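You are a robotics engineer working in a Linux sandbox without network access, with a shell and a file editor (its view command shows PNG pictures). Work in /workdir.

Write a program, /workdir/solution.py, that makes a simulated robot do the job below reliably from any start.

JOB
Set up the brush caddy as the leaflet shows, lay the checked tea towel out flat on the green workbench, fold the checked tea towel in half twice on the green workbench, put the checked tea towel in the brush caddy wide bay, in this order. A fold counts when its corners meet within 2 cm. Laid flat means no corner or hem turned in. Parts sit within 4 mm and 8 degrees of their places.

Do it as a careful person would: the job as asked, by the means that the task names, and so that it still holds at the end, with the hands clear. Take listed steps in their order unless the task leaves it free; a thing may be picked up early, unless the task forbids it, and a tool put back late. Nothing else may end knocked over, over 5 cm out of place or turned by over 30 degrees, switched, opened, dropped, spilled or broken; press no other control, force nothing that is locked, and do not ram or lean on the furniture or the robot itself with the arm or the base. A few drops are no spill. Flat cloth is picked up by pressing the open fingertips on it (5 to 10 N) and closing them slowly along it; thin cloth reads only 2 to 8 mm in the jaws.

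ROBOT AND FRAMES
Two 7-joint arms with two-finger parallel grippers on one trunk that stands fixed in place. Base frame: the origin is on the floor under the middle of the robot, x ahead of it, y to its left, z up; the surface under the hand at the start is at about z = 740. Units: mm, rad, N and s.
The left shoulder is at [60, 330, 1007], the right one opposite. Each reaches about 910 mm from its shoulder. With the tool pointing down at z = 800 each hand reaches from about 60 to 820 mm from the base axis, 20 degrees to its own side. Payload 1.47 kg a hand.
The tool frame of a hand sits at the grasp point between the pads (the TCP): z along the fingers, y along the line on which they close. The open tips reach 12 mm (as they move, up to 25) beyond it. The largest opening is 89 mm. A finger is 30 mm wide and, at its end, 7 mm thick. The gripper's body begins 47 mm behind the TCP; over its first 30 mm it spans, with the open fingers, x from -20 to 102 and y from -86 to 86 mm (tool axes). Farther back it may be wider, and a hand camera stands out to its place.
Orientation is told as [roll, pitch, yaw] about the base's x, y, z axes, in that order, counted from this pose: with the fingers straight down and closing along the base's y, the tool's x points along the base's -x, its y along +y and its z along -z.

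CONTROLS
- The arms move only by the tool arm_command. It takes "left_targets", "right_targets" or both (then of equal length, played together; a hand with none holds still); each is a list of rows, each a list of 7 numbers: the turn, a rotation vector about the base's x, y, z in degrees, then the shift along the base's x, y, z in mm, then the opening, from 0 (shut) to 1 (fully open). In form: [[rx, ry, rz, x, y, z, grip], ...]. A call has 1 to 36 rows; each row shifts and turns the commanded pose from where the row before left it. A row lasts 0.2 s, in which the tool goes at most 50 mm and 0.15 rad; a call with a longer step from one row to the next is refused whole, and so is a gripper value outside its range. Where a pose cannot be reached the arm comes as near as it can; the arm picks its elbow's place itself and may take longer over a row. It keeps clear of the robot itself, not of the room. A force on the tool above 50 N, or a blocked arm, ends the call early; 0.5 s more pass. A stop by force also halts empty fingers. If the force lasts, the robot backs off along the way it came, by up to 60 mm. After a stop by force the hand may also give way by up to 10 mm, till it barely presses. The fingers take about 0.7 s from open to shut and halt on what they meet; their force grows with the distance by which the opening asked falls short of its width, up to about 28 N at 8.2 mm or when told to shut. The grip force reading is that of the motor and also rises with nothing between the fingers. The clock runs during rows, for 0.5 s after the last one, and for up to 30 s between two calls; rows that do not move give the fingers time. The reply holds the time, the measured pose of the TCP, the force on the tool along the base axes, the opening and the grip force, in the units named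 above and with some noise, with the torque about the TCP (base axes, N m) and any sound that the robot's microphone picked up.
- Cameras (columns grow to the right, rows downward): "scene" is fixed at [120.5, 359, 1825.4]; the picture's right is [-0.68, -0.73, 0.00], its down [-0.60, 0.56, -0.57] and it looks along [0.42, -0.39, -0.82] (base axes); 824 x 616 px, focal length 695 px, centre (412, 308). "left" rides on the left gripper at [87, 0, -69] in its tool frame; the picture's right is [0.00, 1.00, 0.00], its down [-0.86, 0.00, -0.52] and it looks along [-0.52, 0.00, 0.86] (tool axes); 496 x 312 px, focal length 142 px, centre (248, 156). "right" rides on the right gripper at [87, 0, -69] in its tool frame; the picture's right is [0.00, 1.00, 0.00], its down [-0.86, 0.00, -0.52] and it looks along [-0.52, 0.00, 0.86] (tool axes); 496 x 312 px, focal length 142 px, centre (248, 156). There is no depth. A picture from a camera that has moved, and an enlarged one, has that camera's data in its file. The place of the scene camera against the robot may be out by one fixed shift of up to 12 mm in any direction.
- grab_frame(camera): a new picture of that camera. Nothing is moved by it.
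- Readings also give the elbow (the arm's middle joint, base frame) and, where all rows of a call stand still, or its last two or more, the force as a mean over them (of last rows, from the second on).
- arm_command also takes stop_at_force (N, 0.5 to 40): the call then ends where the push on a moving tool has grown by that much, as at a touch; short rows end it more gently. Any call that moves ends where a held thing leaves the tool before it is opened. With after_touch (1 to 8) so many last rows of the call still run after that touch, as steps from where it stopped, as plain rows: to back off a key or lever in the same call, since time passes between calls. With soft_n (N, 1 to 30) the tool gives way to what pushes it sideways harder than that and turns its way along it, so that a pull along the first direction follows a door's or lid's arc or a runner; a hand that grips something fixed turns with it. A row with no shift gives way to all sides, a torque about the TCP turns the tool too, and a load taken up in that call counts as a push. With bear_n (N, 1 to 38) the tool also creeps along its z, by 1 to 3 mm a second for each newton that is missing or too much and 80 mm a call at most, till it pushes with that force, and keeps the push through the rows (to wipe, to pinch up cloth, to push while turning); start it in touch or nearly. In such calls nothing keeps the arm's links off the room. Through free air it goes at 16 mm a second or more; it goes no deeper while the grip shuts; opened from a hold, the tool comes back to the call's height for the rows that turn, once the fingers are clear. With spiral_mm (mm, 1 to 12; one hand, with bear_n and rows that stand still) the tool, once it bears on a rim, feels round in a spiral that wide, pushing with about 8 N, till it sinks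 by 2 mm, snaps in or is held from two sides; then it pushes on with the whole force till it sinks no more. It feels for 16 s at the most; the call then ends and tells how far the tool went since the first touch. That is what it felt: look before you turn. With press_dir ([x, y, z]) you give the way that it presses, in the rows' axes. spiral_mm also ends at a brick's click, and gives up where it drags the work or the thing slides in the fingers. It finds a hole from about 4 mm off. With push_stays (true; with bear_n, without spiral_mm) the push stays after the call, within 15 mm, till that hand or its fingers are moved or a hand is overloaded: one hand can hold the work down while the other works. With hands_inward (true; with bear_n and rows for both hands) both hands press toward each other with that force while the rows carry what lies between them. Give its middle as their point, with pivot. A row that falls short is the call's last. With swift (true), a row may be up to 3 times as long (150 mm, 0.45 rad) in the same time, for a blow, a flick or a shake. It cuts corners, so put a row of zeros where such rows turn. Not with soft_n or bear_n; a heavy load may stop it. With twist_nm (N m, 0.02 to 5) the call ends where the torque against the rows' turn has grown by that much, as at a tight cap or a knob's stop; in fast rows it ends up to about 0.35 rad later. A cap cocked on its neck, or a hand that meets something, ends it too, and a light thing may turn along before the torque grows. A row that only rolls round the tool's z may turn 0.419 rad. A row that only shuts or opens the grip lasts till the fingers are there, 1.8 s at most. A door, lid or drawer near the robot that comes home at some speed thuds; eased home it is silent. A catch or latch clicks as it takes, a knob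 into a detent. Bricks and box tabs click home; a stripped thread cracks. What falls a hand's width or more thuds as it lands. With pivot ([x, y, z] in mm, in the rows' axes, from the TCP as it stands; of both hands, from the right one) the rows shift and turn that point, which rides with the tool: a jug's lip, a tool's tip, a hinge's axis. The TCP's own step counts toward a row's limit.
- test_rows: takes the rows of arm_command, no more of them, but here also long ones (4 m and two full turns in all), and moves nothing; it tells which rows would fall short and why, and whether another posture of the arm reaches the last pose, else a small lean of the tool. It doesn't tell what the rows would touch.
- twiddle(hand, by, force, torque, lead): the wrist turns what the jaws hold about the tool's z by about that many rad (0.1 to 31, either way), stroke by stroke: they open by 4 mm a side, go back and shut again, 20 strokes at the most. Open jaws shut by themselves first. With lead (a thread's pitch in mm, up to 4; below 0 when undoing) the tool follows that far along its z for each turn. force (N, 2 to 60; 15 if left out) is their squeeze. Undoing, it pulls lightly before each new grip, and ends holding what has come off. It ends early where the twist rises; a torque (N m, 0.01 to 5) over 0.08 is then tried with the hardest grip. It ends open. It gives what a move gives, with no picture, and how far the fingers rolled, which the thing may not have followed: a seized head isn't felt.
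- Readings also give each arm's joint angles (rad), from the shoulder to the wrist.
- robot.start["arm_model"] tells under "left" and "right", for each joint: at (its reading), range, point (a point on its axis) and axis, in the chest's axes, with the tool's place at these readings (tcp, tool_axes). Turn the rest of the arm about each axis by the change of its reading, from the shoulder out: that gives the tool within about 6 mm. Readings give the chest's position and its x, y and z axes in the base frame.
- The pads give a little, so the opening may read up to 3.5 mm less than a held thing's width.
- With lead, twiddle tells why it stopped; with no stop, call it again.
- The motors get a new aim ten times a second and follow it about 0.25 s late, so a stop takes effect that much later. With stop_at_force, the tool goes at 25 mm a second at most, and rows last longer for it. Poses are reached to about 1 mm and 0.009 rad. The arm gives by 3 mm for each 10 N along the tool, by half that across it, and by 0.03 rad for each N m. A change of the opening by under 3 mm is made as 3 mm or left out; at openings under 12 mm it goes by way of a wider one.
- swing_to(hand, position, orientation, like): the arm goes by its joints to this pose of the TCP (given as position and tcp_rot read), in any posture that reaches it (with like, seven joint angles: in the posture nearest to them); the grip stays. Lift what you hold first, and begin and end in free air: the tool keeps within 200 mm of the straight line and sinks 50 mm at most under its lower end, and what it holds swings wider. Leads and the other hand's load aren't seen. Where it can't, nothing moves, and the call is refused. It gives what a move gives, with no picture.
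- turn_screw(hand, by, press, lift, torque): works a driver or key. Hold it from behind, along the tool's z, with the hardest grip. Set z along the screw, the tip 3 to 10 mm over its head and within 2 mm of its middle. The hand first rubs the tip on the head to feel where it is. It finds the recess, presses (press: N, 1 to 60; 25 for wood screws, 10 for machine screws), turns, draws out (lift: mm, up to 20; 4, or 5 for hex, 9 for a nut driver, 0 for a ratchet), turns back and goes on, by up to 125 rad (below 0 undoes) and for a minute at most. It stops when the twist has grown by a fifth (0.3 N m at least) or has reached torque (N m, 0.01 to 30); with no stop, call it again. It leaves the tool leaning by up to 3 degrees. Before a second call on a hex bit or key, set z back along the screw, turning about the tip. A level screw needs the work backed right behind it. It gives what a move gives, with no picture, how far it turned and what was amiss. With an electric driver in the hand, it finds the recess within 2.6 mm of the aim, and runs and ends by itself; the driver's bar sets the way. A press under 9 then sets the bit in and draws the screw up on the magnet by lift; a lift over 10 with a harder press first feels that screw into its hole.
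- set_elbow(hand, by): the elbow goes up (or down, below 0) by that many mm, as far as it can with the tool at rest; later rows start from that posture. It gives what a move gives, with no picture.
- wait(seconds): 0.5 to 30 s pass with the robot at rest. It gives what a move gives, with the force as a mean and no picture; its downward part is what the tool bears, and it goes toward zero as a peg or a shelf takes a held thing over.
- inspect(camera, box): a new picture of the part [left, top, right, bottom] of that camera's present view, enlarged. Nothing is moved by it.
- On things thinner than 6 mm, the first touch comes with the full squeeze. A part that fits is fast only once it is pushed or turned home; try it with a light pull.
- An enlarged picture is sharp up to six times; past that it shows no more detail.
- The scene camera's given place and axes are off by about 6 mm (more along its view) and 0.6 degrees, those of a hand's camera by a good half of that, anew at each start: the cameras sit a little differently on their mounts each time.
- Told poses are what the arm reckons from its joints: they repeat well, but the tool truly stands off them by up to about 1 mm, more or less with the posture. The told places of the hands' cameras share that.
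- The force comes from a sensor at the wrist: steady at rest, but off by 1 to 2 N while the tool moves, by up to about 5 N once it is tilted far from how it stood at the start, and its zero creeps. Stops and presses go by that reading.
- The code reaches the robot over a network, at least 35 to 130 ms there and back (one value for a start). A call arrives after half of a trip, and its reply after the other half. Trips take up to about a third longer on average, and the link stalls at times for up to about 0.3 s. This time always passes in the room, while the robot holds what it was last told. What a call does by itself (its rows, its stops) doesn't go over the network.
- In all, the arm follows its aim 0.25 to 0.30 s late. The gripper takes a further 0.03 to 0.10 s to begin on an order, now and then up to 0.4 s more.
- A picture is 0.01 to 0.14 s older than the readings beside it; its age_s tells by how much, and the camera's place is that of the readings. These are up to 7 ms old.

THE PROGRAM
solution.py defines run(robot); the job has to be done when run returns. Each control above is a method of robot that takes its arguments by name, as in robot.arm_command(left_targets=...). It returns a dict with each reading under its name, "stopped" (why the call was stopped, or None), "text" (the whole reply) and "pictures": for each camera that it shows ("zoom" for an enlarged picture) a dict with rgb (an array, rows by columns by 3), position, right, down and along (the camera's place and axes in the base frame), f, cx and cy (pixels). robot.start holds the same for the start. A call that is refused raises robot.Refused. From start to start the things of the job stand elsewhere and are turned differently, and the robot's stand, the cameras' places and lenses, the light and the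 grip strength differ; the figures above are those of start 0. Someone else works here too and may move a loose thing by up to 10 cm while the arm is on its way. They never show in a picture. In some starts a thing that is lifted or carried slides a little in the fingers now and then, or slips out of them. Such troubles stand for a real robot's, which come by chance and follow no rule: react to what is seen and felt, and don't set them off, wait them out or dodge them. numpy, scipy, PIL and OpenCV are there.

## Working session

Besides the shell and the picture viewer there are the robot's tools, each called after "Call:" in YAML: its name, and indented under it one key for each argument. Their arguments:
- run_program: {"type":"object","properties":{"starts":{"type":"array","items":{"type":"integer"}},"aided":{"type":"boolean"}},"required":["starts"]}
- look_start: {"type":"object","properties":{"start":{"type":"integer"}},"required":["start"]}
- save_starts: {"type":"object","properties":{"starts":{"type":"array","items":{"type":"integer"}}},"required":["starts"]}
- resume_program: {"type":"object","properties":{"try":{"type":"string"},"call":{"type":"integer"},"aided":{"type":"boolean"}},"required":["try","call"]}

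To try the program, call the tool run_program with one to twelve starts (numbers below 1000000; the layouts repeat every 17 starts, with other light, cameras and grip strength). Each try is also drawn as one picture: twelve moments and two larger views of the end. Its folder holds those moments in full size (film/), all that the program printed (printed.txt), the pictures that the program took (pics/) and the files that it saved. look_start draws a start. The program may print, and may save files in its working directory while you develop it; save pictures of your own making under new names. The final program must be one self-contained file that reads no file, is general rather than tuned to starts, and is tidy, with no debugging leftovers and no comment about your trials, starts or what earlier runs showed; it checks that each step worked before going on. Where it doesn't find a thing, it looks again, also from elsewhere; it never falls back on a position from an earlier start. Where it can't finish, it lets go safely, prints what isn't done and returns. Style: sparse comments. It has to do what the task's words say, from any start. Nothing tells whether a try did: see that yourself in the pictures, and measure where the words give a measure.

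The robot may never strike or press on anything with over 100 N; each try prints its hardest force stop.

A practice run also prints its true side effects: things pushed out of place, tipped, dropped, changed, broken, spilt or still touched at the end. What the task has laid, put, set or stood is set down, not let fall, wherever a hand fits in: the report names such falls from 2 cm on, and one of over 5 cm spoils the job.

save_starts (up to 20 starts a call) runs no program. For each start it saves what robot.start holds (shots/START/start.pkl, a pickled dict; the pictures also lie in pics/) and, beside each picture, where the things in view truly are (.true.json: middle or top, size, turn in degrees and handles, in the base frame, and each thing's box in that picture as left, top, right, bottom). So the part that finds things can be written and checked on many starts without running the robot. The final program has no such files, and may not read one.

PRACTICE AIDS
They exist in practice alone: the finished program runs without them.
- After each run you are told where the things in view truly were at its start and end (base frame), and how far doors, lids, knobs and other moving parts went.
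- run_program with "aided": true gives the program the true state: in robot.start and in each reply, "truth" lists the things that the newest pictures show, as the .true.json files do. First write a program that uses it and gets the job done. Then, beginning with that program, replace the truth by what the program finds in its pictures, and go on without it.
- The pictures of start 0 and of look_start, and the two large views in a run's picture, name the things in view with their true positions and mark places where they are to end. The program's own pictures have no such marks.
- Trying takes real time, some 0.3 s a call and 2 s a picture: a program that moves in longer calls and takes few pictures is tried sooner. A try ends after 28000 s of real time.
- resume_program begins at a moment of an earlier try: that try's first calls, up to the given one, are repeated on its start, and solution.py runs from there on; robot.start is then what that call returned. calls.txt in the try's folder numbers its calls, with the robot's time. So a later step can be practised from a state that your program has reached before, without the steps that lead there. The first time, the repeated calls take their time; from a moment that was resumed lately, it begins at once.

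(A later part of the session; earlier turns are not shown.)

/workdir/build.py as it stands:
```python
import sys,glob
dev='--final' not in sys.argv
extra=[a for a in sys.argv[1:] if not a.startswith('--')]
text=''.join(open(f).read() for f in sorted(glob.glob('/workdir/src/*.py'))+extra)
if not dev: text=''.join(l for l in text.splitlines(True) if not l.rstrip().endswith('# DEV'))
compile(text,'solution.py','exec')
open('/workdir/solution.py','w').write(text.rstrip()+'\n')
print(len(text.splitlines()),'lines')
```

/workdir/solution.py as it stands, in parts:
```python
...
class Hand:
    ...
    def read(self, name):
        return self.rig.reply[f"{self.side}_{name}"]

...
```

```bash
cd /workdir && cat src/55_assembly.py src/57_room.py | grep -v '# DEV'; head -20 src/00_head.py
```

```text
# ---------------------------------------------------------------- setting up the caddy

TRIES = 10
# The leaflet's steps: a part, the place of its foot in the caddy and how deep it goes in.
STEPS = ([(tube, (Caddy.PEGS, v, Caddy.FLOOR), 14) for tube, v in zip(TUBES, Caddy.ROW)]
         + [(brush, (Caddy.PEGS, v, Caddy.PEG_TOP), 61) for brush, v in zip(BRUSHES, Caddy.ROW)]
         + [(STICK, (Caddy.HOLES, v, Caddy.FLOOR), 20) for v in Caddy.ROW]
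         + [(HANDLE, (Caddy.SLOT, 0, Caddy.FLOOR), 33)])


def shift_between(old, new):
    """The level motion (p, R) that takes a thing to where it is seen now."""
    swing = new.yaw - old.yaw if isinstance(old, Flat) else 0 if old.upright else heading(new.axis) - heading(old.axis)
    R = turn(UP, swing)
    a, b = (thing.point([0, 0, 0]) if isinstance(thing, Flat) else thing.head if thing.upright else thing.centre
            for thing in (old, new))
    return at(b - R @ a, 0), R


def shifted(pose, motion):
    return motion[0] + motion[1] @ pose[0], motion[1] @ pose[1]


class Assembly:
    def __init__(self, scene):
        self.scene, self.hands = scene, list(scene.rig.hands.values())
        self.done, self.offsets = [], {}
        self.load = None

    def seat(self, step):
        return step[0].standing(self.scene.caddy, step[1])

    def parts(self, but=None):
        return [self.seat(step) for step in self.done if step is not but] + [part for part in self.scene.loose if part is not but]

    def blocks(self, but=None):
        return self.scene.blocks(self.parts(but))

    def clear_view(self, view, thing, but):
        """The view less the other parts that stand in front of a thing."""
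        distance = norm((thing.centre - view.eye)[:2])
        return view.without([part.hull() for part in self.parts(but) if 8 < norm((part.centre - thing.centre)[:2])
                             and norm((part.centre - view.eye)[:2]) < distance + 10])

    def take_stock(self):
        scene = self.scene
        space = scene.survey()
        kinds = [step[0] for step in STEPS if step not in self.done]
        scene.loose = []
        for kind in dict.fromkeys(kinds):
            scene.loose += scene.find_parts(space, kind, kinds.count(kind), self.parts())
        return len(scene.loose) == len(kinds)

    def holds(self, hand, part):
        return part.width - 4.5 < hand.opening < part.width + 3

    def pick(self, move):
        """Grips a part where a close look shows it."""
        hand, part = self.scene.use(move.hand), move.part
        hand.grip = part.width + SPARE
        carry(hand, (move.pick[0] + HOVER * UP, move.pick[1]), self.blocks())
        view = self.clear_view(close_view(hand, part.hull()), part, part)
        if isinstance(part, Handle):
            seen, sure = part.fitted([view], 3.0, 1.0, 0.3)
        else:
            seen, sure = part.fitted([view], 7.0, 1.0, 0.3, (35 * (part.upright and part.length > 100), 0))
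        if sure < 0.2:
            if not self.scene.is_doubted(part):
                self.scene.doubted.append(part.centre)
                raise Failed(f"the {part.name} is no longer there")
            seen = part
        p, R = shifted(move.pick, shift_between(part, seen))
        hand.move((p + 32 * UP, R))
        if hand.move(p, stop_at_force=4):
            hand.move(p + HOVER * UP)
            raise Failed(f"something is in the way of the {part.name}")
        hand.set_grip(max(part.width - 9, 0))
        if not self.holds(hand, part):
            self.let_go(hand, part)
            raise Failed(f"the fingers missed the {part.name}")
        self.load = move, (p, R)
        hand.move(p + HOVER * UP, speed=20)

    def let_go(self, hand, part):
        hand.set_grip(part.width + SPARE, 2)
        self.load = None
        hand.move(hand.p + HOVER * UP, speed=25)

    def put_back(self):
        if self.load is None:
            return
        move, (p, R) = self.load
        if self.holds(move.hand, move.part):
            carry(move.hand, (p + HOVER * UP, R), self.blocks(move.part), move.load())
            move.hand.move(p - 3 * UP, stop_at_force=8 if isinstance(move.part, Handle) else 3)
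        self.let_go(move.hand, move.part)

    def pass_rim(self, hand, p):
        """Eases the handle past the rim; where an end lands on it, tries again a little toward the other end."""
        along, rim = at(direction(self.scene.caddy.yaw + 90), 0), p[2] + Caddy.RIM - Caddy.FLOOR
        step, free = 0.0, hand.moment
        for attempt in range(1, 11):
            for depth in (3, 6, 9):
                landed = hand.move(at(hand.p, rim - depth), speed=1.5, stop_at_force=2.5) or norm(hand.moment - free) > 0.1
                if landed:
                    break
            else:
                return
            on_jaws = hand.p[2] > rim + 7.5
            hand.shift(-0.8 * UP)
            pressed = hand.moment
            hand.shift(4 * UP)
            lever = np.cross(UP, pressed - hand.moment) @ along
            if on_jaws:
                hand.shift(np.cross(UP, along) * 1.5 * attempt * (-1) ** attempt)
            else:
                step = -np.sign(lever) * (0.8 if lever * step > 0 else 1.4)
                hand.shift(step * along)

    def foot_error(self, hand, rod, view):
        """How far the foot of a held rod, whose height is known, has swung aside in the fingers."""
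        points, tangents, signs = rod.contours(view, (0, 0), rod)
        pads, closing = hand.p + 14 * hand.R[:, 2], hand.R[:, 1]

        def moved(points, x):
            return pads + (points - pads) @ turn(closing, x[0]).T + x[1] * closing + x[2] * np.cross(closing, UP) + x[3] * UP

        fits = [refine([view], lambda x, _: (moved(points, x), tangents, signs), [tilt, 0, 0, 0], [4, 2, 1.5, 0.7], (4, 3, 1.8, 1.2))
                for tilt in (0, -4, 4)]
        x, share = max(fits, key=lambda fit: fit[1] - 0.004 * abs(fit[0][0]))
        return at(moved(rod.foot, x) - rod.foot, 0) * (share > 0.5)

    def put(self, move, depth):
        hand, scene, held = move.hand, self.scene, move.part
        planned, slid = scene.caddy, 0.0
        carry(hand, (move.place[0] + (max(depth, 14) + SPARE + 4) * UP, move.place[1]), self.blocks(held), move.load())
        for attempt in range(5):
            if not self.holds(hand, held):
                raise Failed(f"the {held.name} slipped out")
            now = move.carried().moved(-slid * UP, np.eye(3))
            view = close_view(hand, move.goal.hull() * [1, 1, 0] + (BENCH + 25) * UP, 65)
            caddy, share = scene.caddy.fitted([view.without([part.hull() for part in self.parts(held) + [now]])], 3.0, 0.6, 0.3)
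            if share < 0.3:
                raise Failed("the caddy is no longer there")
            scene.caddy = caddy
            p, R = shifted(move.place, shift_between(planned, caddy))
            if attempt and isinstance(held, Rod):
                p -= self.foot_error(hand, now, view) + (0, 0, 2, -2, 0)[attempt] * np.cross(R[:, 1], UP)
            hand.move((at(p, min(hand.p[2], p[2] + depth + 10)), R))
            if isinstance(held, Handle):
                self.pass_rim(hand, p + slid * UP)
            if depth:
                if not hand.move(at(hand.p, min(hand.p[2] - 1, p[2] + depth - 5)), speed=2.5, stop_at_force=7):
                    hand.move(at(hand.p, p[2] - 6), stop_at_force=7)
            else:
                hand.move(p - 6 * UP, stop_at_force=3)
            if depth and hand.p[2] - p[2] > 5:
                stuck = hand.p[2] - p[2] > depth - (13 if isinstance(held, Handle) else 2)
                if not stuck or attempt == 4:
                    hand.play([hand.row()] * 4, bear_n=10, press_dir=DOWN, **({"spiral_mm": 4} if stuck else {}))
            short = hand.p[2] - p[2]
            if short < (max(depth - 4, 10) if isinstance(held, Rod) else 12):
                self.let_go(hand, held)
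                return move.goal.moved(*shift_between(planned, caddy))
            if isinstance(held, Handle) and short < 20:
                hand.move(at(hand.p, p[2] + depth + 20), speed=15)
                break
            slid = float(np.clip(short - depth, 0, 12))
            hand.move(at(hand.p, p[2] + depth + slid + 6))
        raise Failed(f"the {held.name} does not go in")

    def is_home(self, hand, handle):
        """Presses on the handle's top, near each end, and feels whether it is down on the floor."""
        hand.grip = 0
        for _ in range(4):
            proud = []
            for u in (32, -32):
                p = handle.point([u, 0, 90 + TIP])
                R = tool(handle.yaw + 180 * (abs(wrap(handle.yaw - hand.yaw)) > 90))
                p, R = hand.leaning(p, R, p - TIP * UP, 70)
                carry(hand, (p + 25 * UP, R), self.blocks())
                hand.move(p - 6 * UP, stop_at_force=6)
                proud.append(hand.p[2] - p[2])
                if proud[-1] > 3:
                    hand.play([hand.row()] * 4, bear_n=15, press_dir=DOWN)
                hand.move(p + 70 * UP)
            if max(proud) < 4.5:
                return True
        return False

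    def moves(self, part, step):
        """A way to its seat: straight there, or else by way of the bay, where it can be gripped anew."""
        caddy, blocks, seat, depth = self.scene.caddy, self.blocks(part), self.seat(step), step[2]
        direct = plan_move(self.hands, part, seat, depth, blocks)
        if direct or isinstance(part, Handle):
            return direct and (direct.cost, direct, depth)
        middle = caddy.point([Caddy.BAY, 0, Caddy.FLOOR])
        rests = [part.placed(middle + part.length / 2 * UP)]
        for yaw in (180, 270, 90, 225, 135) if not part.upright else ():
            axis = at(direction(caddy.yaw + yaw), 0)
            rests.append(part.placed(middle + part.radius * UP - (70 - part.length / 2) * axis, axis))
        for rest in rests:
            first = plan_move(self.hands, part, rest, 0, blocks)
            second = first and plan_move(self.hands, rest, seat, depth, blocks)
            if second:
                return 10 + first.cost + second.cost, first, 0
        return None

    def seated(self, views, step):
        seat = self.seat(step)
        views = [self.clear_view(view, seat, step) for view in views]
        if isinstance(seat, Handle):
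            seen, sure = seat.fitted(views, 2.0, 1.0, 4.0)
        else:
            seen, sure = seat.fitted(views, 3.0, 4.0, 4.0, (step[2] * (not seat.bore), 0))
        if isinstance(seat, Rod):
            self.offsets[step] = at(seen.head - seat.head, 0)
        return sure > 0.2 and norm(seen.centre - seat.centre) < 7 and abs(seen.centre[2] - seat.centre[2]) < 4

    def look_over(self, steps):
        """Keeps as done those of the steps whose parts are seen in their seats."""
        scene, views = self.scene, []
        hand, target = scene.use(scene.rig.right), scene.caddy.point([85, 0, 70])
        for ahead in (-60, 90):
            look_down(hand, target + at(direction(scene.caddy.yaw) * ahead, 0), 300, hand.bearing(target) + 180)
            views.append(close_view(hand, scene.caddy.point(grid([30, 155], [-100, 100], [8, 120])), 10))
        self.done = steps
        scene.caddy = scene.caddy.fitted([view.without([part.hull() for part in self.parts()]) for view in views], 4.0, 1.5, 0.5)[0]
        self.done = [step for step in steps if self.seated(views, step)]

    def centre_brushes(self, tolerance):
        """Slides the brushes that stand off the middle of their tubes back to it; tells whether there were any."""
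        middle, moved = sum(self.offsets[step] for step in self.done if step[0] in TUBES) / len(TUBES) / 2, False
        for step in (step for step in self.done if step[0] in BRUSHES):
            seat, offset = self.seat(step), self.offsets[step]
            move = norm(offset - middle) > tolerance and plan_move(self.hands, seat, seat, 0, self.blocks(step))
            if move:
                hand, (p, R) = self.scene.use(move.hand), move.place
                hand.grip = seat.width + SPARE
                carry(hand, (p + offset + HOVER * UP, R), self.blocks())
                if not hand.move(p + offset, stop_at_force=4):
                    hand.set_grip(seat.width - 9, 2)
                    hand.move(hand.p + 1.5 * UP, p + middle + 1.5 * UP)
                    hand.shift(-4 * UP, speed=1, stop_at_force=2)
                self.let_go(hand, seat)
                moved = True
        return moved

    def check(self, tolerance):
        """Looks the caddy over and centres its brushes; returns the names of the parts that are not in place."""
        for _ in range(3):
            self.look_over(self.done)
            if not self.centre_brushes(tolerance):
                break
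        return self.missing()

    def missing(self):
        return [step[0].name for step in STEPS if step not in self.done]

    def do(self, step):
        scene = self.scene
        for _ in range(3):
            ways = [way for way in (self.moves(part, step) for part in scene.loose if part.name == step[0].name) if way]
            if not ways:
                raise Failed(f"no {step[0].name} is in sight and in reach")
            _, move, depth = min(ways, key=lambda way: way[0])
            self.pick(move)
            rest = self.put(move, depth)
            scene.loose.remove(move.part)
            if isinstance(rest, Handle) and not self.is_home(move.hand, rest):
                raise Failed("the handle does not sit right")
            if depth:
                self.done.append(step)
                if not self.seated([close_view(move.hand, self.seat(step).hull())], step):
                    self.look_over(self.done)
                if step not in self.done:
                    raise Failed(f"the {step[0].name} does not sit right")
                return
            scene.loose.append(rest)
        raise Failed(f"the {step[0].name} cannot be brought to its place")

    def run(self):
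        """Returns the names of the parts that are not in place."""
        tried = []
        for attempt in range(TRIES):
            try:
                self.put_back()
                if not self.take_stock():
                    if tried:
                        self.look_over(tried)
                    if not self.take_stock() and attempt < TRIES - 3:
                        raise Failed("not all parts are in sight")
                for step in STEPS:
                    if step not in self.done:
                        tried += [step] * (step not in tried)
                        self.do(step)
                if not self.check(2.7):
                    break
            except Failed as trouble:
                print(f"Looking again: {trouble}.")
        return self.missing()


# ---------------------------------------------------------------- making room

class Room:
    """Slides the caddy and the board to the left, to make room for the towel, and back again."""
    SIDE = -140.0
    # Where each is gripped, the tool's yaw against its own and the width between the fingers.
    HOLDS = {"caddy": ((-153, 0, 14 + TIP), 90, 4), "board": ((-50, 14, 16 + TIP), 180, 34)}

    def __init__(self, scene):
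        self.scene = scene
        self.moved = dict.fromkeys(self.HOLDS, 0.0)

    def find(self, name):
        scene = self.scene
        for _ in range(3):
            thing, hand = getattr(scene, name), scene.use(scene.rig.right)
            if thing:
                look_down(hand, thing.point([0, 0, 0]), 330, hand.bearing(thing.xy) + 180)
                view = close_view(hand, thing.point(grid([-155, 155], [-80, 80], 20)), 20)
                seen, share = thing.fitted([view], 8.0, 2.0, 0.5)
                if share > 0.28:
                    setattr(scene, name, seen)
                    return seen
            scene.survey()
        raise Failed(f"the {name} is not to be seen")

    def slide(self, name, thing, by):
        local, yaw, width = self.HOLDS[name]
        p = thing.point(local)
        poses = [(hand, tool(thing.yaw + yaw + flip)) for hand in self.scene.rig.hands.values() for flip in (0, 180)]
        others = np.array([b for other in self.scene.furniture() if other is not thing for b in other.blocks()]
                          + [block(self.scene.caddy.point([95, 0, 0]), (55, 95), BENCH + 155, self.scene.caddy.yaw)])
        for part, height in itertools.product((1, 0.7, 0.4), (150, 70)):
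            able = [(hand, R) for hand, R in poses if abs(wrap(split_pose(R)[1] - hand.bearing(p))) > 35
                    and all(hand.reaches(p + [0, y, z], R) for y in (0, part * by) for z in (0, height))]
            if able:
                break
        else:
            raise Failed(f"the {name} is out of reach")
        hand, R = max(able, key=lambda pose: min(clearance(p + gripper(width + 20) @ pose[1].T, others), 30)
                      - abs(norm(p[:2] - pose[0].chain.shoulder[:2]) - 450) / 20)
        self.scene.use(hand).move(hand.leaning(at(hand.p, max(hand.p[2], CRUISE)), hand.R, hand.p), grip=width + 20)
        hand.travel(*hand.leaning(at(p, CRUISE), R, p))
        hand.move((p + 40 * UP, R))
        if not hand.move(p, stop_at_force=4):
            hand.set_grip(max(width - 9, 0))
            if width - 4 < hand.opening < width + 4:
                hand.shift([0, part * by, 0], speed=12)
                self.moved[name] += hand.p[1] - p[1]
                thing.xy = thing.xy + (hand.p - p)[:2]
            hand.set_grip(width + 20, 2)
        hand.move(hand.p + 50 * UP, hand.leaning(at(hand.p, CRUISE), R, hand.p))

    def arrange(self, wanted):
        for name in self.HOLDS:
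            for _ in range(4):
                thing = self.find(name)
                by = wanted(name, thing)
                if abs(by) < 12:
                    break
                self.slide(name, thing, by)
            else:
                raise Failed(f"the {name} does not move")

    def make(self):
        def wanted(name, thing):
            u, v, du, dv, _ = thing.SOLID[0]
            ys = thing.point(grid([-du, du], [-dv, dv], 0))[:, 1]
            return max(min(self.SIDE - ys.min(), self.scene.left_edge - 8 - ys.max()), 0)

        self.arrange(wanted)

    def restore(self):
        self.arrange(lambda name, thing: -self.moved[name])


"""Sets up the brush caddy, then spreads, folds and stows the tea towel. Units: mm, degrees, N."""
import contextlib
import copy
import itertools

import cv2
import numpy as np
from scipy import ndimage
from scipy.optimize import least_squares
from scipy.spatial.transform import Rotation
from scipy.special import expit

UP = np.array([0.0, 0.0, 1.0])
DOWN = [0, 0, -1]
TOOL_DOWN = np.diag([-1.0, 1.0, -1.0])
FULL_OPENING = 88.8
CAMERA = np.array([87.0, 0.0, -69.0])


class Failed(Exception):
```

```bash
cd /workdir && python3 build.py --final && python3 tmp/lint.py | head -3 && cp solution.py tmp/final_v1.py && python3 - <<'E'
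import pickle,numpy as np
g={}; exec(compile(open('/workdir/solution.py').read(),'solution.py','exec'),g); print('ok',g['PATIENCE'])
E
du -sh runs; df -h /workdir | tail -1
```

```text
2449 lines
undefined set()
unused defs []
free in misses {'views', 'found', 'contours'}
ok 5000
6.7G	runs
/dev/vda        252G  8.4G   73G  11% /
```

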